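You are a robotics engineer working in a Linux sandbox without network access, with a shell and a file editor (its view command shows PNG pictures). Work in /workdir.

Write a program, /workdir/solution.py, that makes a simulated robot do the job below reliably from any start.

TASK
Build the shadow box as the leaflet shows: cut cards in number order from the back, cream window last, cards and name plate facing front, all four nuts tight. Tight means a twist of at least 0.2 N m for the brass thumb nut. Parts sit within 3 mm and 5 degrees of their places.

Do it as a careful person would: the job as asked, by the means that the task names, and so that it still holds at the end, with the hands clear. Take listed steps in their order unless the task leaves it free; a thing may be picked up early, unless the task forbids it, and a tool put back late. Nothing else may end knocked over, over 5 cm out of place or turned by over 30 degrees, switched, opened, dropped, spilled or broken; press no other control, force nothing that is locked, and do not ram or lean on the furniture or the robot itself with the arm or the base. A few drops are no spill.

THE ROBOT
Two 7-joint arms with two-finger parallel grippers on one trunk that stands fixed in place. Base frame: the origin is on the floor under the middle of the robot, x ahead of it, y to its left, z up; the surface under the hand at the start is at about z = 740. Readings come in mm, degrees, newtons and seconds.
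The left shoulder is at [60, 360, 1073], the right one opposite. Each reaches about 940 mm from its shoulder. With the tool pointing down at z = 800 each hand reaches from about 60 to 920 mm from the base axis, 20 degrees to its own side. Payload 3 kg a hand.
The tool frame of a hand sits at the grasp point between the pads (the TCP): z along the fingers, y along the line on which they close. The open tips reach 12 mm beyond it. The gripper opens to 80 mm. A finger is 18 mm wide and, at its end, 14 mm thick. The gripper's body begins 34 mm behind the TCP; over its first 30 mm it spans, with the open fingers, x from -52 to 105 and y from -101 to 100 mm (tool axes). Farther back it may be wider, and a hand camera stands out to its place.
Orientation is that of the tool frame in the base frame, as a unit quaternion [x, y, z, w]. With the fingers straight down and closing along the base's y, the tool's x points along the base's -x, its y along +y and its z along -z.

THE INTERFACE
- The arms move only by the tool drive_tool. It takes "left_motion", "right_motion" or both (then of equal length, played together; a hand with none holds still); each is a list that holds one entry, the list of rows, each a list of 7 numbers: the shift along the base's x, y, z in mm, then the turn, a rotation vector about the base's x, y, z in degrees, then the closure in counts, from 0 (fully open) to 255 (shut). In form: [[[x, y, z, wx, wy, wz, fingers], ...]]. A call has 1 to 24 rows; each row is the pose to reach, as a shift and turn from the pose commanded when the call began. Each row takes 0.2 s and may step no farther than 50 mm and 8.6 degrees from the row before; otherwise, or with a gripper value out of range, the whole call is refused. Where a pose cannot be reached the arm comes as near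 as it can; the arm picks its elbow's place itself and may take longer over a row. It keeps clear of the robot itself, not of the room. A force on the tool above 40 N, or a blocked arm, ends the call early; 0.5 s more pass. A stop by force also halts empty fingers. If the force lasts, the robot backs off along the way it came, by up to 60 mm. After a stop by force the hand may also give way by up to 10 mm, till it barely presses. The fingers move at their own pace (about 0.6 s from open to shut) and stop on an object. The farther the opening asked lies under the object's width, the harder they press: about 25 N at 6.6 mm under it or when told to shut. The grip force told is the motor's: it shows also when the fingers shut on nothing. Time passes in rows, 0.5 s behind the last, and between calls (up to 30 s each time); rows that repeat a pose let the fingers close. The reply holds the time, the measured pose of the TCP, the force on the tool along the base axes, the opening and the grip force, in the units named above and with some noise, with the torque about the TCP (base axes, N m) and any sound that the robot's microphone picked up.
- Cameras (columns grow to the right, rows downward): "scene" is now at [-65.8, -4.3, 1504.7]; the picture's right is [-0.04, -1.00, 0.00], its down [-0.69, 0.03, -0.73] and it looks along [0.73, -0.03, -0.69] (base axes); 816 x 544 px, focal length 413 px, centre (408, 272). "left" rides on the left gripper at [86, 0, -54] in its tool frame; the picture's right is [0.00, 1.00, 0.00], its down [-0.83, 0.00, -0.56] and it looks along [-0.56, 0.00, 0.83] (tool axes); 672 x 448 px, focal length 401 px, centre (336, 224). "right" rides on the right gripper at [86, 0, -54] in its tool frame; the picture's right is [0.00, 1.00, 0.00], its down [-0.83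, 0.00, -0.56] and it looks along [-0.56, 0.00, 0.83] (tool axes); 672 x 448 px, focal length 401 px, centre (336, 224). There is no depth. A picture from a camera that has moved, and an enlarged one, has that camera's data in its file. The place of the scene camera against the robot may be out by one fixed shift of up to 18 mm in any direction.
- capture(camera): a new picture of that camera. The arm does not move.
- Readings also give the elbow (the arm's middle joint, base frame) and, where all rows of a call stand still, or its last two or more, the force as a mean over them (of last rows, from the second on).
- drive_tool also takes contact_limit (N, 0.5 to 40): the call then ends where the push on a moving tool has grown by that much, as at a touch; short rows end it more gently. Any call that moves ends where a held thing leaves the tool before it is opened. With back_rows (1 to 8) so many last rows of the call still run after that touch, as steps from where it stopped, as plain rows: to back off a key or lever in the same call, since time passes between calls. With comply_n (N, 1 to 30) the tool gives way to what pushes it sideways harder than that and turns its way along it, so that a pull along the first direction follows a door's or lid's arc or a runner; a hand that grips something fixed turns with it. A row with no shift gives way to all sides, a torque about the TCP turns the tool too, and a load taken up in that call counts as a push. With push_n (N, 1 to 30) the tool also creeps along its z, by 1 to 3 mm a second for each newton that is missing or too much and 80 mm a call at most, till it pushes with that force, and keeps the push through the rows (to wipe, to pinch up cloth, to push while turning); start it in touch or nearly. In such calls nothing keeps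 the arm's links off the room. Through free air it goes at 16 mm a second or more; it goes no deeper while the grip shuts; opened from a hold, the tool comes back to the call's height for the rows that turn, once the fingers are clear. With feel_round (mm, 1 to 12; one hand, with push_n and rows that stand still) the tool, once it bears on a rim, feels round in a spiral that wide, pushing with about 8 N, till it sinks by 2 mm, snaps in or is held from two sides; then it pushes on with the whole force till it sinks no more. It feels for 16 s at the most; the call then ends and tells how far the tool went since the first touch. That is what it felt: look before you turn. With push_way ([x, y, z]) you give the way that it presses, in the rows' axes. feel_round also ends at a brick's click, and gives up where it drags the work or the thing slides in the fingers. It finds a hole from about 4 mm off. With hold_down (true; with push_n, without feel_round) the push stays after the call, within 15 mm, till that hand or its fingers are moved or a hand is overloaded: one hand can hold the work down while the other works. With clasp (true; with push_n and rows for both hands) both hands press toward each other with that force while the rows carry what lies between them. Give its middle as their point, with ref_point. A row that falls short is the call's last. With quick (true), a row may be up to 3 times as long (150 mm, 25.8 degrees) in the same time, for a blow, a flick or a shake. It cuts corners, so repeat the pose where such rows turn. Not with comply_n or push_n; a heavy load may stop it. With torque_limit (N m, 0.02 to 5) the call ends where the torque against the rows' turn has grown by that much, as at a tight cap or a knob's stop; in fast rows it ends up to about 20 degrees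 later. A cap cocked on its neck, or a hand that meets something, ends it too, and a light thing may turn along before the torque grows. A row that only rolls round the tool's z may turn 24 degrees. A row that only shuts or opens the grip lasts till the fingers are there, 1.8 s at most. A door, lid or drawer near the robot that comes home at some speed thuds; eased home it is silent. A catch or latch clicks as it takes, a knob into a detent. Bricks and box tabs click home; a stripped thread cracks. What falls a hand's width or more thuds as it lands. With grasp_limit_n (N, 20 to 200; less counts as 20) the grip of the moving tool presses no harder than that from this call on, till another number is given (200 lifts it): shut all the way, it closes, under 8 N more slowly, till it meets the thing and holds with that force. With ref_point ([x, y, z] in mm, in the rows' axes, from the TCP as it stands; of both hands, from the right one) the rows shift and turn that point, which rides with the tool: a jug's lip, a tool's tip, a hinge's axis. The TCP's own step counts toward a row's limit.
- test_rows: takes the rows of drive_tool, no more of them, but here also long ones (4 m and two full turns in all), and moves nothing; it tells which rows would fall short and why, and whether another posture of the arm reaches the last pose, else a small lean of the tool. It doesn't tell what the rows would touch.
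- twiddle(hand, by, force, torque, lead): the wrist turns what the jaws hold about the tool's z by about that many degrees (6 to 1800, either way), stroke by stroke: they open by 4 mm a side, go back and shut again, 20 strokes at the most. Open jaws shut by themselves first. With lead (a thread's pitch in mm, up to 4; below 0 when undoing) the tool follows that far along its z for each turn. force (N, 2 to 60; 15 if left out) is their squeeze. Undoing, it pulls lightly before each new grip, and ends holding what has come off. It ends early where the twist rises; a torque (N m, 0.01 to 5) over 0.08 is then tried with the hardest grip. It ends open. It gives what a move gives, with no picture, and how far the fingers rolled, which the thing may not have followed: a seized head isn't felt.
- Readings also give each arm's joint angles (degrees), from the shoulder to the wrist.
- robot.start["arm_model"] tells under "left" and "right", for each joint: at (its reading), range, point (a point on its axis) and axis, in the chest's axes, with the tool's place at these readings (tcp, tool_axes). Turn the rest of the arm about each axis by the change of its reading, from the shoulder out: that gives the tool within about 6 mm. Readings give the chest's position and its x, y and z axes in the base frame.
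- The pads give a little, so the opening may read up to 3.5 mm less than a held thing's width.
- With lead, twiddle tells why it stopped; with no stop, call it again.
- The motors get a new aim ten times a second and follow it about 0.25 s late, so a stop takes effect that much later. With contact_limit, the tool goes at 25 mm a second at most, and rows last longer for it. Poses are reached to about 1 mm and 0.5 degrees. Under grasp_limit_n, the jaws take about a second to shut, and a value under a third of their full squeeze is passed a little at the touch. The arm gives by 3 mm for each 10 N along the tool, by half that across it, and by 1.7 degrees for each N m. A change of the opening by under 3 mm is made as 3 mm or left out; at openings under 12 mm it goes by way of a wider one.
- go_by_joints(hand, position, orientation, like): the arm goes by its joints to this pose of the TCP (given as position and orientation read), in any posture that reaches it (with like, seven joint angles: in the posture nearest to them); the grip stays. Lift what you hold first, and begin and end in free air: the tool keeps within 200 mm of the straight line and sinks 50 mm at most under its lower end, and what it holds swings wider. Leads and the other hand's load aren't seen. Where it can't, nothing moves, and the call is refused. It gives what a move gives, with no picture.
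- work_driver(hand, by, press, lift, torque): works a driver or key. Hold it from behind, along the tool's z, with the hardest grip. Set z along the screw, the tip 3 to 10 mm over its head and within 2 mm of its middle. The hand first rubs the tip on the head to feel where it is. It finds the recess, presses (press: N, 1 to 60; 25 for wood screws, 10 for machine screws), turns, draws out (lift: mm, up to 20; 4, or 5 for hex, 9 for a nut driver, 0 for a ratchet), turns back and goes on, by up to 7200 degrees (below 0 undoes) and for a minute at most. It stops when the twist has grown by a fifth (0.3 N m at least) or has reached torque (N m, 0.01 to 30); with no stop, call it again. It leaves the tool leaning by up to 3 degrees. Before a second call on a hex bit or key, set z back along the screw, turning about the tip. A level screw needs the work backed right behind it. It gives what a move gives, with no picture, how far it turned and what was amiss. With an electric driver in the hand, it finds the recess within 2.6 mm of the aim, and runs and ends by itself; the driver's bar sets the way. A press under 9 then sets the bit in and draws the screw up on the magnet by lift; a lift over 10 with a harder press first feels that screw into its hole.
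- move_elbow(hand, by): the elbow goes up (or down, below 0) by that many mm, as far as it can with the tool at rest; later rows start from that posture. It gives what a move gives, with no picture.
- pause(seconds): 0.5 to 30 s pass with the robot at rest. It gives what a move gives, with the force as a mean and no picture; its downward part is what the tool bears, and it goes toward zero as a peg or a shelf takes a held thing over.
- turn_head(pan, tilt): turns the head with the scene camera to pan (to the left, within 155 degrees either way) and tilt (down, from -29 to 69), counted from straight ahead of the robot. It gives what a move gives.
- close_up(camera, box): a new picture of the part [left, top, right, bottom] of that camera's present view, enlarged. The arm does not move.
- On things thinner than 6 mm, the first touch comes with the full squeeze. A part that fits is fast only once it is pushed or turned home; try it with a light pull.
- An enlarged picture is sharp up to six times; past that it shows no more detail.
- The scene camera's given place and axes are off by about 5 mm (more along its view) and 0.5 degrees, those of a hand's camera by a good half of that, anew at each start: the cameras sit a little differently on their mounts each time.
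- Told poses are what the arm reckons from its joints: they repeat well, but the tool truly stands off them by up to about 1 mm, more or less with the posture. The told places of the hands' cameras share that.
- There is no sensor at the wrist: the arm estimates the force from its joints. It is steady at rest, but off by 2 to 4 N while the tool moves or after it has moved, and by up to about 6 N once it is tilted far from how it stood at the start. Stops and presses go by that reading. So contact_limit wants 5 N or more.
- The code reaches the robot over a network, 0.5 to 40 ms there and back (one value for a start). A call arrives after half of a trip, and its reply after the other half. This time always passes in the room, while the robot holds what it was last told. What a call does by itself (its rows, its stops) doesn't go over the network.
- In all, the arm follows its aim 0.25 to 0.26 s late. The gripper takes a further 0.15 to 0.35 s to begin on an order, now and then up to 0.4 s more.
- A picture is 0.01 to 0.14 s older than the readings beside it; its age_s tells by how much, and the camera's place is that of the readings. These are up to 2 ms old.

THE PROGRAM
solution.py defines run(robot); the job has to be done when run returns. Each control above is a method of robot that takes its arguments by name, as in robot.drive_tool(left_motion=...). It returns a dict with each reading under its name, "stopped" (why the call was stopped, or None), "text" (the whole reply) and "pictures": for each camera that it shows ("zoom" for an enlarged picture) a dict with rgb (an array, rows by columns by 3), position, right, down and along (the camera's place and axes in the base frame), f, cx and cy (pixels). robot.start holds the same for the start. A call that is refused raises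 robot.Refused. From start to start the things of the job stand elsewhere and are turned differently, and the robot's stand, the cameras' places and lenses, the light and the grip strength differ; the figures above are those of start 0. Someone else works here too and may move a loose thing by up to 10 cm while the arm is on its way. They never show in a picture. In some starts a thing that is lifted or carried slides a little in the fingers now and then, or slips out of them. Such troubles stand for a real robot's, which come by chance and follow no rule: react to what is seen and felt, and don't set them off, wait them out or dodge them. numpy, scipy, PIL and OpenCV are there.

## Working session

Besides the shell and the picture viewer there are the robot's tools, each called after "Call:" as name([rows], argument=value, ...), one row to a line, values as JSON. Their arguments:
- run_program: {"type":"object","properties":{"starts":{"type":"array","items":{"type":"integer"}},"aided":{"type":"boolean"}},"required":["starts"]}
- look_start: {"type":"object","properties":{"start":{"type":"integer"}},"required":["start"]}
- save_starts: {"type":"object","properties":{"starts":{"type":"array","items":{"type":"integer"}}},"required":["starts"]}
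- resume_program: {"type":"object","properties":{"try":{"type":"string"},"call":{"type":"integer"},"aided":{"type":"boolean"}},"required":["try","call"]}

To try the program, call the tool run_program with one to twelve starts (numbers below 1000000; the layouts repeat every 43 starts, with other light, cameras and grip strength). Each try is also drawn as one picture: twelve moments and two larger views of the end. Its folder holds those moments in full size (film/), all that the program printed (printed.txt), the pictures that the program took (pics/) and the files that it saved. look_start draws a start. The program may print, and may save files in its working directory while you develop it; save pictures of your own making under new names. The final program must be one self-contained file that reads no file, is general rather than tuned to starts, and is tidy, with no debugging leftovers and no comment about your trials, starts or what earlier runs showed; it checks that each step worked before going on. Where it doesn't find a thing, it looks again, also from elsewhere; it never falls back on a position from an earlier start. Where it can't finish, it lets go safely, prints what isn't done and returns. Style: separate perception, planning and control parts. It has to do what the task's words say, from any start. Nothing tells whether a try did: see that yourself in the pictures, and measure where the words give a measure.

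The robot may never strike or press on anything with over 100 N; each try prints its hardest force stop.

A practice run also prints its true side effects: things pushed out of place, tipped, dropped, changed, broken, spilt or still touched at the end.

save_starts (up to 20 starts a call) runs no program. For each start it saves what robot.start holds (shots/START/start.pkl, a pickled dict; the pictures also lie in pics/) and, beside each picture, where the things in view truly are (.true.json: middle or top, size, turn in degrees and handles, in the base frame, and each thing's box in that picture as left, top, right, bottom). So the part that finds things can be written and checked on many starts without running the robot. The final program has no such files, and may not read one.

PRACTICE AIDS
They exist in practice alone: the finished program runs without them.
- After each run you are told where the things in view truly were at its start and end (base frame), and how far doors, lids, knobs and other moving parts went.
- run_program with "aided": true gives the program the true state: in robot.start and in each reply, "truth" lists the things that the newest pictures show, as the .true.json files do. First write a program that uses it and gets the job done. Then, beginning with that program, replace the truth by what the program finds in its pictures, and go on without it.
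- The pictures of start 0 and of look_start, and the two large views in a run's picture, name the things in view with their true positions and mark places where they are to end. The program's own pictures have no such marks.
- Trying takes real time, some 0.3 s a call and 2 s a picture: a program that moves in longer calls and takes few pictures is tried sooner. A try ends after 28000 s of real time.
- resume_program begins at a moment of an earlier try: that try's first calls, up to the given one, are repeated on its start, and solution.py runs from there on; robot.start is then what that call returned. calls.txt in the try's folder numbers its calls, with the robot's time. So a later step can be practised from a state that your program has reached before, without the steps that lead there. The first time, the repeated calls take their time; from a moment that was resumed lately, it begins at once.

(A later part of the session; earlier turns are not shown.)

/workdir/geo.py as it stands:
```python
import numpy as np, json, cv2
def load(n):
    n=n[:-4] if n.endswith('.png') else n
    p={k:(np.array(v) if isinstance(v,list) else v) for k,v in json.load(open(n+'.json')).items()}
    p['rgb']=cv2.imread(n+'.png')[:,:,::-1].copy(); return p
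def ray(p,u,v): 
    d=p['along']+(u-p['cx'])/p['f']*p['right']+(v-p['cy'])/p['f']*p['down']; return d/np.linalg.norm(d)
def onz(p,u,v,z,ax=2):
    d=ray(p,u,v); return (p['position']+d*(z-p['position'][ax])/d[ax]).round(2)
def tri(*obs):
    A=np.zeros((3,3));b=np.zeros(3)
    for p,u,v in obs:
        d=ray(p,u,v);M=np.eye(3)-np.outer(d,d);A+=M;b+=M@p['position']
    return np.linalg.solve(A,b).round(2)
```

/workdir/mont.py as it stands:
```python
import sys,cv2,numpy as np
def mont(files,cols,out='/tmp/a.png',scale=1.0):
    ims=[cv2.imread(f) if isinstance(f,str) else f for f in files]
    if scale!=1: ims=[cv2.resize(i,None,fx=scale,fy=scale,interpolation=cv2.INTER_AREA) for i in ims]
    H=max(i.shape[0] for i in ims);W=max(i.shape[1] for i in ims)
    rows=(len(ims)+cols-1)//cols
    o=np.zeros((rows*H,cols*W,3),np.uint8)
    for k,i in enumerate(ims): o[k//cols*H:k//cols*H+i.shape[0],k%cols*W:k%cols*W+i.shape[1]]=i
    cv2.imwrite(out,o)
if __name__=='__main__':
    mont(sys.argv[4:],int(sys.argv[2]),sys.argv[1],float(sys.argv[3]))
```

Call:
run_program(starts=[18,6], aided=true)

```text
start 18: the program ran to its end; ended at 99 s after 69 calls; force stops 0; side effects: none; picture: runs/009_start18/film.png
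truly, at the start (base frame, mm): shadow box base middle [747.0, 12.0, 814.0], turned -162.0 degrees; grooved side middle [815.0, 172.0, 808.0], turned 90.0 degrees; grooved side middle [815.0, -369.0, 814.0], turned -90.0 degrees; blue cut card middle [887.0, 287.0, 807.0], turned -90.0 degrees; yellow cut card middle [722.0, 287.0, 807.0], turned -90.0 degrees; purple cut card middle [817.0, 287.0, 807.0], turned -90.0 degrees; teal cut card middle [935.0, 287.0, 807.0], turned -90.0 degrees; beige cut card middle [770.0, 287.0, 807.0], turned -90.0 degrees; brown cut card middle [864.0, 287.0, 807.0], turned -90.0 degrees; red cut card middle [699.0, 287.0, 807.0], turned -90.0 degrees; white cut card middle [793.0, 287.0, 807.0], turned -90.0 degrees; pink cut card middle [911.0, 287.0, 807.0], turned -90.0 degrees; green cut card middle [746.0, 287.0, 808.0], turned -90.0 degrees; cream window card middle [840.0, 287.0, 808.0], turned -90.0 degrees; clear top plate middle [863.0, -238.0, 784.0], turned -90.0 degrees; brass name plate middle [710.0, -238.0, 769.0], turned -90.0 degrees
truly, at the end (base frame, mm): shadow box base middle [500.0, 10.0, 814.0], turned -163.0 degrees; grooved side middle [529.0, 348.0, 796.0], turned 90.0 degrees; grooved side middle [815.0, -369.0, 814.0], turned -90.0 degrees; blue cut card middle [887.0, 287.0, 807.0], turned -90.0 degrees; yellow cut card middle [722.0, 287.0, 807.0], turned -90.0 degrees; purple cut card middle [817.0, 287.0, 807.0], turned -90.0 degrees; teal cut card middle [935.0, 287.0, 807.0], turned -90.0 degrees; beige cut card middle [770.0, 287.0, 807.0], turned -90.0 degrees; brown cut card middle [864.0, 287.0, 807.0], turned -90.0 degrees; red cut card middle [699.0, 287.0, 807.0], turned -90.0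 degrees; white cut card middle [793.0, 287.0, 807.0], turned -90.0 degrees; pink cut card middle [911.0, 287.0, 807.0], turned -90.0 degrees; green cut card middle [746.0, 287.0, 808.0], turned -90.0 degrees; cream window card middle [840.0, 287.0, 808.0], turned -90.0 degrees; clear top plate middle [863.0, -238.0, 784.0], turned -90.0 degrees; brass name plate middle [710.0, -238.0, 769.0], turned -90.0 degrees
 25.9, [2.2, -0.5, 2.8]), (5.8, 26.2, [-2.2, -1.7, -0.5])]
t=53.1 left [400.   38.4 879. ] err [ 0.6 -0.3  0.3] [-0.19 -0.24  0.03] F [2.2, -1.4, 4.7] w 5.8 25.9
t=53.1 right [438.3 -79.6 879. ] err [-1.3 -0.7  0. ] [-0.21  0.16  0.02] F [-0.5, 1.6, -1.3] w 5.8 26.5
time: 53.1
left_position: [400.6, 38.1, 879.3]
left_joint angles: [-2.2, 7.0, 44.9, 149.4, 22.3, 16.5, -68.8]
left_elbow: [158.1, 304.9, 1380.0]
right_position: [437.0, -80.3, 879.0]
right_joint angles: [10.0, 6.0, 26.1, 147.6, 27.8, 20.5, -79.7]
right_elbow: [159.1, -306.3, 1380.2]
left joints allow a turn about the tool's z of: [200.0, -190.0]
right joints allow a turn about the tool's z of: [200.0, -190.0]
t=54.9 grip [(39.8, 0.1, [-0.7, 0.5, 1.9]), (39.8, 0.0, [1.9, -0.7, -1.9])]
t=56.4 left [400.5  38.2 979.3] err [-1.   0.  -0.7] [0. 0. 0.] F [-0.5, 1.2, -0.3] w 39.8 0.0
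t=56.4 right [438.1 -80.6 979.2] err [-0.4  0.3  0.1] [-0.08  0.26 -0.13] F [0.9, 0.1, -1.4] w 39.8 0.0
t=59.7 right [ 450. -480. 1080.] err [ 0.2 -0.3 -0.6] [-0.23  0.   -0.23] F [-0.2, 0.1, -0.5] w 39.8 0.1
t=61.5 grip [(43.8, 0.0, [0.1, 1.5, -0.6])]
t=64.8 left [815. 172. 944.] err [ 0.2 -0.1  0.1] [-0.34  0.23 -0.11] F [0.6, -0.5, 1.8] w 43.8 0.1
t=66.6 left [815. 172. 856.] err [0.  0.4 0.1] [ 0.23 -0.23 -0.23] F [-0.6, 1.3, 1.8] w 43.8 0.0
t=68.4 grip [(24.0, 26.2, [-0.8, 1.3, 1.8])]
t=71.0 left [815. 172. 904.] err [ 0.4  0.4 -0.8] [-0.34  0.11  0.23] F [-0.1, 1.0, -1.5] w 24.0 26.2
[-0.1, 1.0, -1.5]
t=73.0 left [ 785.  172. 1004.] err [-0.5 -0.2  0.7] [0.23 0.   0.34] F [-1.4, -0.3, 0.5] w 24.0 25.4
t=76.0 left [529. 347. 994.] err [ 0.3 -0.2 -0.4] [ 0.11  0.23 -0.23] F [1.0, 0.0, -0.9] w 24.0 26.1
steps
[0.3, 0, 0] [-0.1  0.1  0.3]
[0.3, 0, 0] [-0.1  0.1  0.3]
[0.3, 0, 0] [ 0.5  0.  -0.2]
[0, 0.3, 0] [ 0.9 -0.1 -0.1]
[0, 0.3, 0] [0.7 1.1 0.3]
[0, 0.3, 0] [0.7 1.  0.2]
[-0.5, 0, 0] [0.7 1.  0.3]
[0, -0.5, 0] [0.7 1.  0.2]
[0, 0, 0] [0.7 1.  0.2]
[0, 0, 0] [0.7 1.  0.2]
[0, 0, 0] [0.7 1.  0.2]
[0, 0, -3] [ 0.5 -0.2 -2.7]
[0, 0, -3] [ 0.7  0.  -5.9]
[0, 0, -3] [ 0.6  0.  -8.7]
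t=91.1 left [529. 347. 854.] err [ 0.   0.1 -0.7] [ 0.11 -0.11 -0.23] F [-1.1, 0.1, -1.1] w 24.0 25.5
t=92.8 left [529. 347. 841.] err [0.2 0.7 3.1] [ 0.   -0.23 -0.23] F [-0.9, 1.6, 4.9] w 24.0 26.1
t=94.4 grip [(44.0, 0.1, [-1.1, 1.1, 1.0])]
t=95.9 left [529. 347. 964.] err [-0.6 -0.4 -2.5] [-0.34 -0.11  0.34] F [-0.8, 0.1, 1.1] w 44.0 0.0
t=98.3 left [781.3 172.  932.6] err [ 0.5 -0.3  0.3] [-0.21  0.2   0.25] F [-1.4, 1.8, 2.3] w 44.0 0.1

start 6: the program ran to its end; ended at 93 s after 69 calls; force stops 0; side effects: none; picture: runs/009_start6/film.png
truly, at the start (base frame, mm): shadow box base middle [677.0, -104.0, 814.0], turned -89.0 degrees; grooved side middle [665.0, 72.0, 808.0], turned 90.0 degrees; grooved side middle [665.0, -469.0, 814.0], turned -90.0 degrees; blue cut card middle [737.0, 187.0, 807.0], turned -90.0 degrees; yellow cut card middle [572.0, 187.0, 807.0], turned -90.0 degrees; purple cut card middle [667.0, 187.0, 807.0], turned -90.0 degrees; teal cut card middle [785.0, 187.0, 807.0], turned -90.0 degrees; beige cut card middle [620.0, 187.0, 807.0], turned -90.0 degrees; brown cut card middle [714.0, 187.0, 807.0], turned -90.0 degrees; red cut card middle [549.0, 187.0, 807.0], turned -90.0 degrees; white cut card middle [643.0, 187.0, 807.0], turned -90.0 degrees; pink cut card middle [761.0, 187.0, 807.0], turned -90.0 degrees; green cut card middle [596.0, 187.0, 808.0], turned -90.0 degrees; cream window card middle [690.0, 187.0, 808.0], turned -90.0 degrees; clear top plate middle [713.0, -338.0, 784.0], turned -90.0 degrees; brass name plate middle [560.0, -338.0, 769.0], turned -90.0 degrees
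truly, at the end (base frame, mm): shadow box base middle [497.0, -104.0, 814.0], turned -89.0 degrees; grooved side middle [379.0, 246.0, 796.0], turned 90.0 degrees; grooved side middle [665.0, -469.0, 814.0], turned -90.0 degrees; blue cut card middle [737.0, 187.0, 807.0], turned -90.0 degrees; yellow cut card middle [572.0, 187.0, 807.0], turned -90.0 degrees; purple cut card middle [667.0, 187.0, 807.0], turned -90.0 degrees; teal cut card middle [785.0, 187.0, 807.0], turned -90.0 degrees; beige cut card middle [620.0, 187.0, 807.0], turned -90.0 degrees; brown cut card middle [714.0, 187.0, 807.0], turned -90.0 degrees; red cut card middle [549.0, 187.0, 807.0], turned -90.0 degrees; white cut card middle [643.0, 187.0, 807.0], turned -90.0 degrees; pink cut card middle [761.0, 187.0, 807.0], turned -90.0 degrees; green cut card middle [596.0, 187.0, 808.0], turned -90.0 degrees; cream window card middle [690.0, 187.0, 808.0], turned -90.0 degrees; clear top plate middle [713.0, -338.0, 784.0], turned -90.0 degrees; brass name plate middle [560.0, -338.0, 769.0], turned -90.0 degrees
5.5 -192.   879. ] err [-1.   0.3 -0.1] [ 0.11  0.04 -0.32] F [0.5, -0.9, -0.1] w 5.8 26.6
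time: 50.9
left_position: [441.6, -18.1, 878.7]
left_joint angles: [8.8, 16.4, 33.9, 137.1, 7.5, 19.4, -56.4]
left_elbow: [206.1, 291.2, 1357.1]
right_position: [444.5, -191.7, 878.9]
right_joint angles: [2.0, -0.5, 21.3, 154.1, 35.8, 24.6, -99.0]
right_elbow: [133.0, -328.0, 1389.9]
left joints allow a turn about the tool's z of: [200.0, -190.0]
right joints allow a turn about the tool's z of: [210.0, -110.0]
t=52.2 grip [(39.8, 0.0, [0.8, -0.5, -1.1]), (39.8, 0.0, [0.2, 1.2, 0.1])]
t=53.5 left [442.2 -18.3 979.3] err [-0.7 -0.4  0.1] [0. 0. 0.] F [1.6, -0.2, -1.2] w 39.8 0.1
t=53.5 right [ 445.6 -191.6  979.2] err [-0.6 -0.1  0.5] [0. 0. 0.] F [0.8, 1.3, 0.7] w 39.8 0.0
t=56.6 right [ 450. -480. 1080.] err [0.2 0.5 0.4] [0.11 0.   0.11] F [1.5, 0.2, 1.5] w 39.8 0.0
t=57.9 grip [(43.8, 0.1, [1.0, -0.2, -1.0])]
t=61.0 left [665.  72. 944.] err [-0.3  0.2  0.1] [0.23 0.23 0.11] F [0.7, 0.5, -0.8] w 43.8 0.0
t=62.8 left [665.  72. 856.] err [ 0.5 -0.7  0. ] [-0.23 -0.11 -0.11] F [0.8, -0.8, -1.3] w 43.8 0.0
t=64.1 grip [(24.0, 27.1, [-0.1, -0.4, -1.3])]
t=66.8 left [665.  72. 904.] err [-0.5 -0.3 -0.5] [-0.11 -0.11 -0.11] F [0.3, -0.3, -3.9] w 24.0 26.6
[0.3, -0.3, -3.9]
t=68.7 left [ 635.   72. 1004.] err [-0.2  0.1  1.2] [-0.11 -0.11  0.  ] F [0.9, 0.5, -3.6] w 24.0 27.3
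t=71.6 left [379. 247. 994.] err [ 0.3  0.  -1. ] [0.34 0.11 0.  ] F [1.8, -1.2, -3.6] w 24.0 26.8
steps
[0.3, 0, 0] [ 0.3 -0.2  0.1]
[0.3, 0, 0] [ 1.2 -0.4  0.1]
[0.3, 0, 0] [ 1.2 -0.4  0.1]
[0, 0.3, 0] [ 1.2 -0.4  0.1]
[0, 0.3, 0] [ 1.2 -0.4  0.1]
[0, 0.3, 0] [1.3 0.7 0.6]
[-0.5, 0, 0] [1.3 0.7 0.6]
[0, -0.5, 0] [ 1.3 -0.4  0.8]
[0, 0, 0] [ 1.3 -0.3  0.8]
[0, 0, 0] [ 1.3 -0.3  0.8]
[0, 0, 0] [ 1.3 -0.3  0.8]
[0, 0, -3] [ 0.5 -0.1 -2.2]
[0, 0, -3] [ 0.5  0.1 -5.7]
[0, 0, -3] [ 0.6  0.1 -8.3]
t=86.0 left [379. 247. 854.] err [-0.2  0.  -0.2] [ 0.23  0.11 -0.11] F [0.3, -0.4, -3.2] w 24.0 26.5
STOP stopped in row 6 (left hand): the force on the tool changed by as much as was asked; the commanded pose now lies on the row's line, as far along as the tool got
t=87.7 left [379. 247. 841.] err [ 0.  -0.1  3.7] [-0.34  0.23  0.  ] F [1.2, -0.4, -2.4] w 24.0 26.3
t=89.0 grip [(44.0, 0.0, [1.4, -0.3, -0.2])]
t=90.5 left [379. 247. 964.] err [-0.5  0.  -0.2] [ 0.23 -0.11  0.  ] F [0.8, -0.7, -1.3] w 44.0 0.1
t=92.8 left [631.3  72.  932.6] err [ 0.6  0.2 -0.4] [-0.13  0.09 -0.22] F [1.5, 0.7, -0.6] w 44.0 0.1
```

```bash
cd /workdir/runs; ls; tail -52 009_start18/printed.txt | cut -c1-170; cd /workdir; python3 mont.py /tmp/a.png 4 0.45 $(for s in 2 9 12 21 25 26 28 30 31 32 33 37; do echo shots/$s/pics/000_scene.png; done)
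```

```text
002_start1
004_start0
005_start6
006_start0
007_start0
008_start18
009_start18
009_start6
left_elbow: [272.1, 316.1, 1317.1]
right_position: [684.9, -79.4, 948.3]
right_joint angles: [10.0, 29.1, 13.2, 99.0, 10.4, 47.6, -75.5]
right_elbow: [277.2, -302.9, 1309.9]
left joints allow a turn about the tool's z of: [170.0, -200.0]
right joints allow a turn about the tool's z of: [210.0, -170.0]
t=47.6 left [647.   38.4 879. ] err [-0.5  0.2 -0.5] [ 0.05 -0.1   0.5 ] F [-0.3, -0.1, 2.9] w 40.0 0.0
t=47.6 right [685.3 -79.6 879. ] err [ 0.9 -0.7  0.5] [0.11 0.16 0.02] F [-1.1, -1.6, -0.7] w 40.0 0.0
t=49.0 grip [(5.8, 25.9, [2.2, -0.5, 2.8]), (5.8, 26.2, [-2.2, -1.7, -0.5])]
t=53.1 left [400.   38.4 879. ] err [ 0.6 -0.3  0.3] [-0.19 -0.24  0.03] F [2.2, -1.4, 4.7] w 5.8 25.9
t=53.1 right [438.3 -79.6 879. ] err [-1.3 -0.7  0. ] [-0.21  0.16  0.02] F [-0.5, 1.6, -1.3] w 5.8 26.5
time: 53.1
left_position: [400.6, 38.1, 879.3]
left_joint angles: [-2.2, 7.0, 44.9, 149.4, 22.3, 16.5, -68.8]
left_elbow: [158.1, 304.9, 1380.0]
right_position: [437.0, -80.3, 879.0]
right_joint angles: [10.0, 6.0, 26.1, 147.6, 27.8, 20.5, -79.7]
right_elbow: [159.1, -306.3, 1380.2]
left joints allow a turn about the tool's z of: [200.0, -190.0]
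right joints allow a turn about the tool's z of: [200.0, -190.0]
t=54.9 grip [(39.8, 0.1, [-0.7, 0.5, 1.9]), (39.8, 0.0, [1.9, -0.7, -1.9])]
t=56.4 left [400.5  38.2 979.3] err [-1.   0.  -0.7] [0. 0. 0.] F [-0.5, 1.2, -0.3] w 39.8 0.0
t=56.4 right [438.1 -80.6 979.2] err [-0.4  0.3  0.1] [-0.08  0.26 -0.13] F [0.9, 0.1, -1.4] w 39.8 0.0
t=59.7 right [ 450. -480. 1080.] err [ 0.2 -0.3 -0.6] [-0.23  0.   -0.23] F [-0.2, 0.1, -0.5] w 39.8 0.1
t=61.5 grip [(43.8, 0.0, [0.1, 1.5, -0.6])]
t=64.8 left [815. 172. 944.] err [ 0.2 -0.1  0.1] [-0.34  0.23 -0.11] F [0.6, -0.5, 1.8] w 43.8 0.1
t=66.6 left [815. 172. 856.] err [0.  0.4 0.1] [ 0.23 -0.23 -0.23] F [-0.6, 1.3, 1.8] w 43.8 0.0
t=68.4 grip [(24.0, 26.2, [-0.8, 1.3, 1.8])]
t=71.0 left [815. 172. 904.] err [ 0.4  0.4 -0.8] [-0.34  0.11  0.23] F [-0.1, 1.0, -1.5] w 24.0 26.2
[-0.1, 1.0, -1.5]
t=73.0 left [ 785.  172. 1004.] err [-0.5 -0.2  0.7] [0.23 0.   0.34] F [-1.4, -0.3, 0.5] w 24.0 25.4
t=76.0 left [529. 347. 994.] err [ 0.3 -0.2 -0.4] [ 0.11  0.23 -0.23] F [1.0, 0.0, -0.9] w 24.0 26.1
steps
[0.3, 0, 0] [-0.1  0.1  0.3]
[0.3, 0, 0] [-0.1  0.1  0.3]
[0.3, 0, 0] [ 0.5  0.  -0.2]
[0, 0.3, 0] [ 0.9 -0.1 -0.1]
[0, 0.3, 0] [0.7 1.1 0.3]
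[0, 0.3, 0] [0.7 1.  0.2]
[-0.5, 0, 0] [0.7 1.  0.3]
[0, -0.5, 0] [0.7 1.  0.2]
[0, 0, 0] [0.7 1.  0.2]
[0, 0, 0] [0.7 1.  0.2]
[0, 0, 0] [0.7 1.  0.2]
[0, 0, -3] [ 0.5 -0.2 -2.7]
[0, 0, -3] [ 0.7  0.  -5.9]
[0, 0, -3] [ 0.6  0.  -8.7]
t=91.1 left [529. 347. 854.] err [ 0.   0.1 -0.7] [ 0.11 -0.11 -0.23] F [-1.1, 0.1, -1.1] w 24.0 25.5
t=92.8 left [529. 347. 841.] err [0.2 0.7 3.1] [ 0.   -0.23 -0.23] F [-0.9, 1.6, 4.9] w 24.0 26.1
t=94.4 grip [(44.0, 0.1, [-1.1, 1.1, 1.0])]
t=95.9 left [529. 347. 964.] err [-0.6 -0.4 -2.5] [-0.34 -0.11  0.34] F [-0.8, 0.1, 1.1] w 44.0 0.0
t=98.3 left [781.3 172.  932.6] err [ 0.5 -0.3  0.3] [-0.21  0.2   0.25] F [-1.4, 1.8, 2.3] w 44.0 0.1
```

View /tmp/a.png

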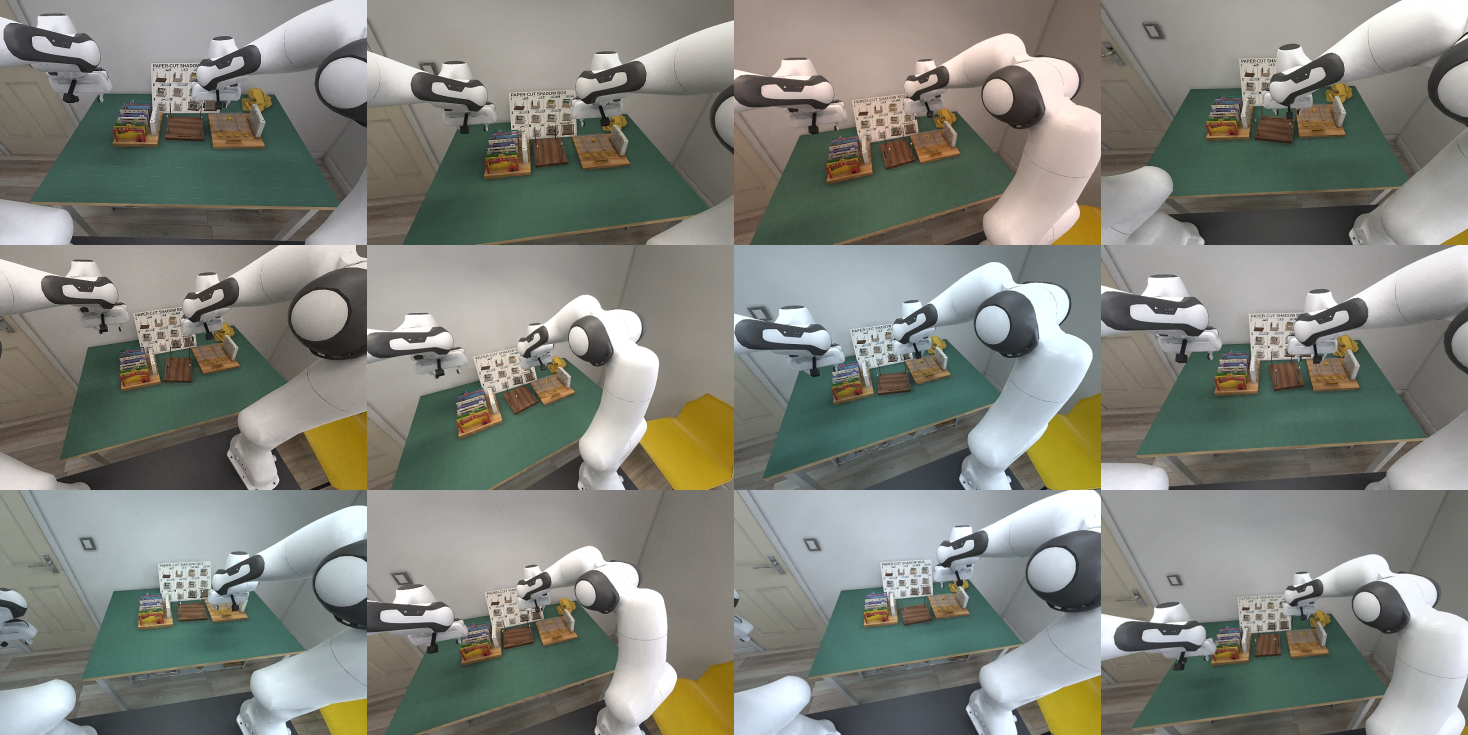

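```bash
cd /workdir/runs/009_start18; python3 ../../mont.py /tmp/b.png 3 0.8 right_cal0.png right_cal2.png right_cal3.png left_cal0.png left_cal2.png pocket2.png sc_side.png sc_pocket.png sc_all.png
```

```text
(no output)
```

View /tmp/b.png

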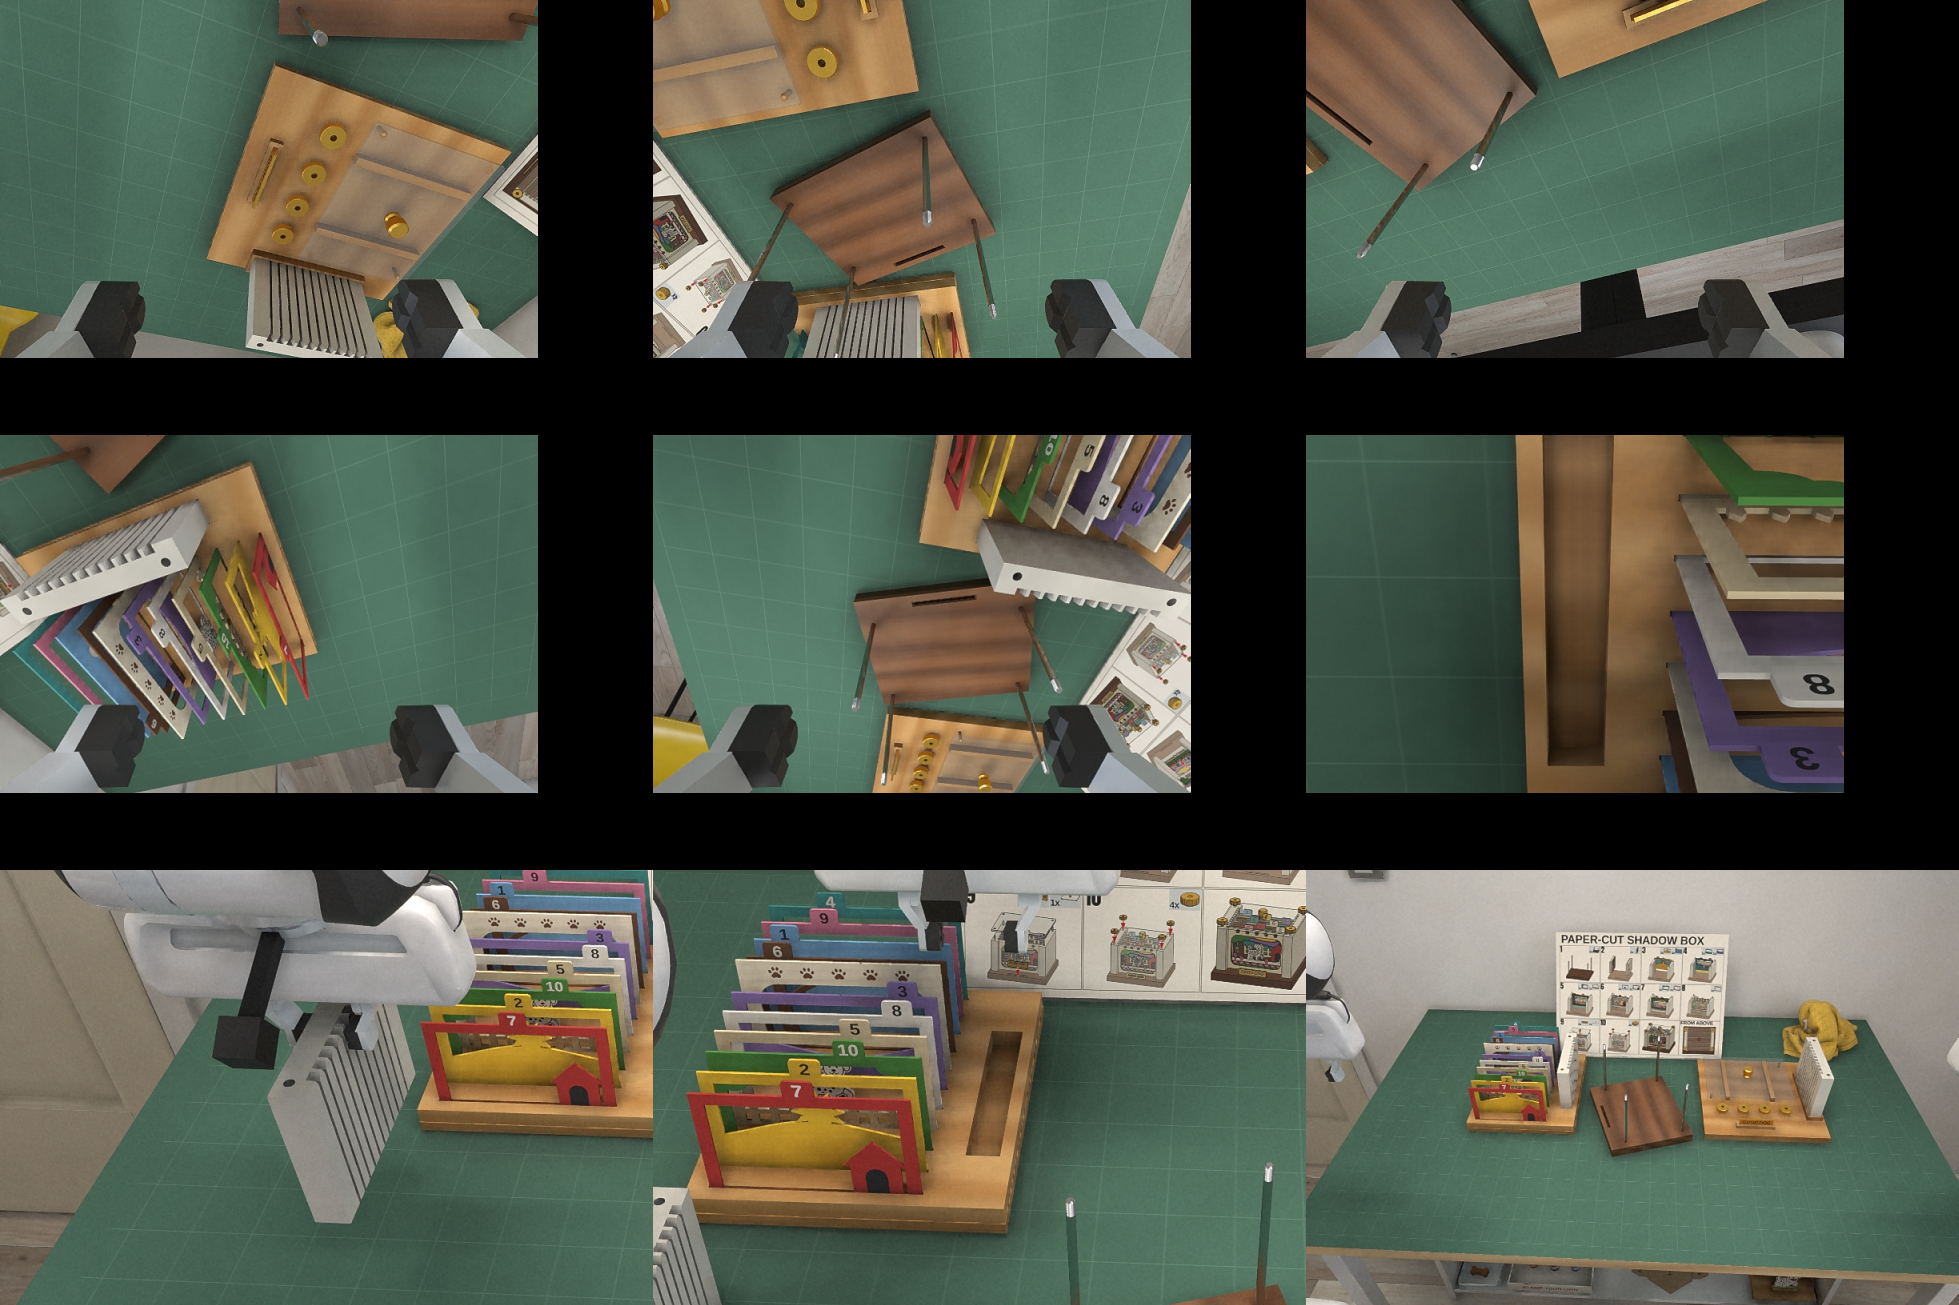

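```bash
cd /workdir; python3 -c "
from geo import *
import os; os.chdir('runs/009_start18')
s=1/0.8
a=load('left_cal0'); b=load('sc_pocket'); c=load('left_cal2'); d=load('sc_side')
def B(u,v): return ((u-653)*s,(v-870)*s)
def A(u,v): return (u*s,(v-435)*s)
print('FR top',tri((a,*A(250,464)),(b,*B(1008,1209))))
for z in (766,768):
  print(z,'FL',onz(a,*A(317,654),z),'FR',onz(a,*A(250,464),z),'BR',onz(b,*B(1041,992),z),'FR',onz(b,*B(1008,1209),z))
  print('pocket',[onz(b,*B(*x),z) for x in [(967,1155),(999,1155),(1022,1031),(994,1031)]])
print('front bottom',onz(b,*B(1006,1232),740), onz(b,*B(1006,1222),752))
a=load('right_cal0')
print('tray',[onz(a,u*s,v*s,758) for u,v in [(275,65),(511,152),(207,259)]])
os.chdir('../005_start6')
a=load('tray');b=load('tray2')
for n,x,y in [('c0',(139,60),(714,561)),('c1',(482,60),(1260,562)),('rail',(267,206),(946,694)),('rail2',(411,206),(1104,694)),('frame',(189,130),(833,642)),('knob',(339,305),(1022,776))]: print(n,tri((a,*x),(b,y[0]-672,y[1]-448)))
print('rails',[onz(a,u,v,770) for u,v in [(267,206),(279,206),(398,206),(411,206),(270,382)]])
print('plate',[onz(a,u,v,773) for u,v in [(212,199),(467,199),(462,388),(218,388)]])
a=load('tray_z0');print('holder',[onz(a,u-672,v,766) for u,v in [(851,59),(1177,58),(851,117),(1177,116)]])
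a=load('tray_z1');print('knob',[onz(a,u,v-448,798) for u,v in [(304,697),(380,697)]],[onz(a,u,v-448,796) for u,v in [(296,697),(387,697)]])
a=load('sideR_z0');print('phole',[onz(a,u,v,773) for u,v in [(445,179),(465,179),(433,179),(455,147)]])
"
```

```text
FR top [683.08 141.5  768.44]
766 FL [685.44 381.59 766.  ] FR [683.13 147.67 766.  ] BR [941.01 138.08 766.  ] FR [685.1  136.05 766.  ]
pocket [array([739.57, 172.25, 766.  ]), array([740.71, 149.  , 766.  ]), array([888.04, 148.09, 766.  ]), array([886.95, 170.42, 766.  ])]
768 FL [685.22 379.81 768.  ] FR [682.92 147.41 768.  ] BR [938.29 137.72 768.  ] FR [683.07 135.7  768.  ]
pocket [array([737.39, 171.8 , 768.  ]), array([738.53, 148.61, 768.  ]), array([885.46, 147.7 , 768.  ]), array([884.37, 169.97, 768.  ])]
front bottom [688.07 139.41 740.  ] [686.16 138.45 752.  ]
tray [array([ 682.55, -131.87,  758.  ]), array([ 947.78, -131.04,  758.  ]), array([ 685.18, -400.11,  758.  ])]
c0 [ 537.41 -486.79  759.49]
c1 [ 538.69 -228.91  759.08]
rail [ 647.21 -391.24  765.55]
rail2 [ 647.64 -282.21  765.44]
frame [ 590.28 -448.45  765.75]
knob [ 714.17 -337.34  799.07]
rails [array([ 647.02, -390.28,  770.  ]), array([ 647.05, -381.31,  770.  ]), array([ 647.35, -292.47,  770.  ]), array([ 647.38, -282.77,  770.  ]), array([ 783.9 , -390.55,  770.  ])]
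plate [array([ 641.58, -430.31,  773.  ]), array([ 642.23, -242.13,  773.  ]), array([ 787.48, -242.25,  773.  ]), array([ 787.13, -430.24,  773.  ])]
holder [array([ 557.9 , -376.39,  766.  ]), array([ 558., -296.,  766.]), array([ 571.89, -376.6 ,  766.  ]), array([ 571.98, -295.87,  766.  ])]
knob [array([ 715.41, -345.58,  798.  ]), array([ 715.46, -327.97,  798.  ])] [array([ 716.01, -347.51,  796.  ]), array([ 716.06, -326.26,  796.  ])]
phole [array([ 655.06, -428.03,  773.  ]), array([ 655.09, -420.39,  773.  ]), array([ 655.04, -432.61,  773.  ]), array([ 642.91, -424.32,  773.  ])]
```

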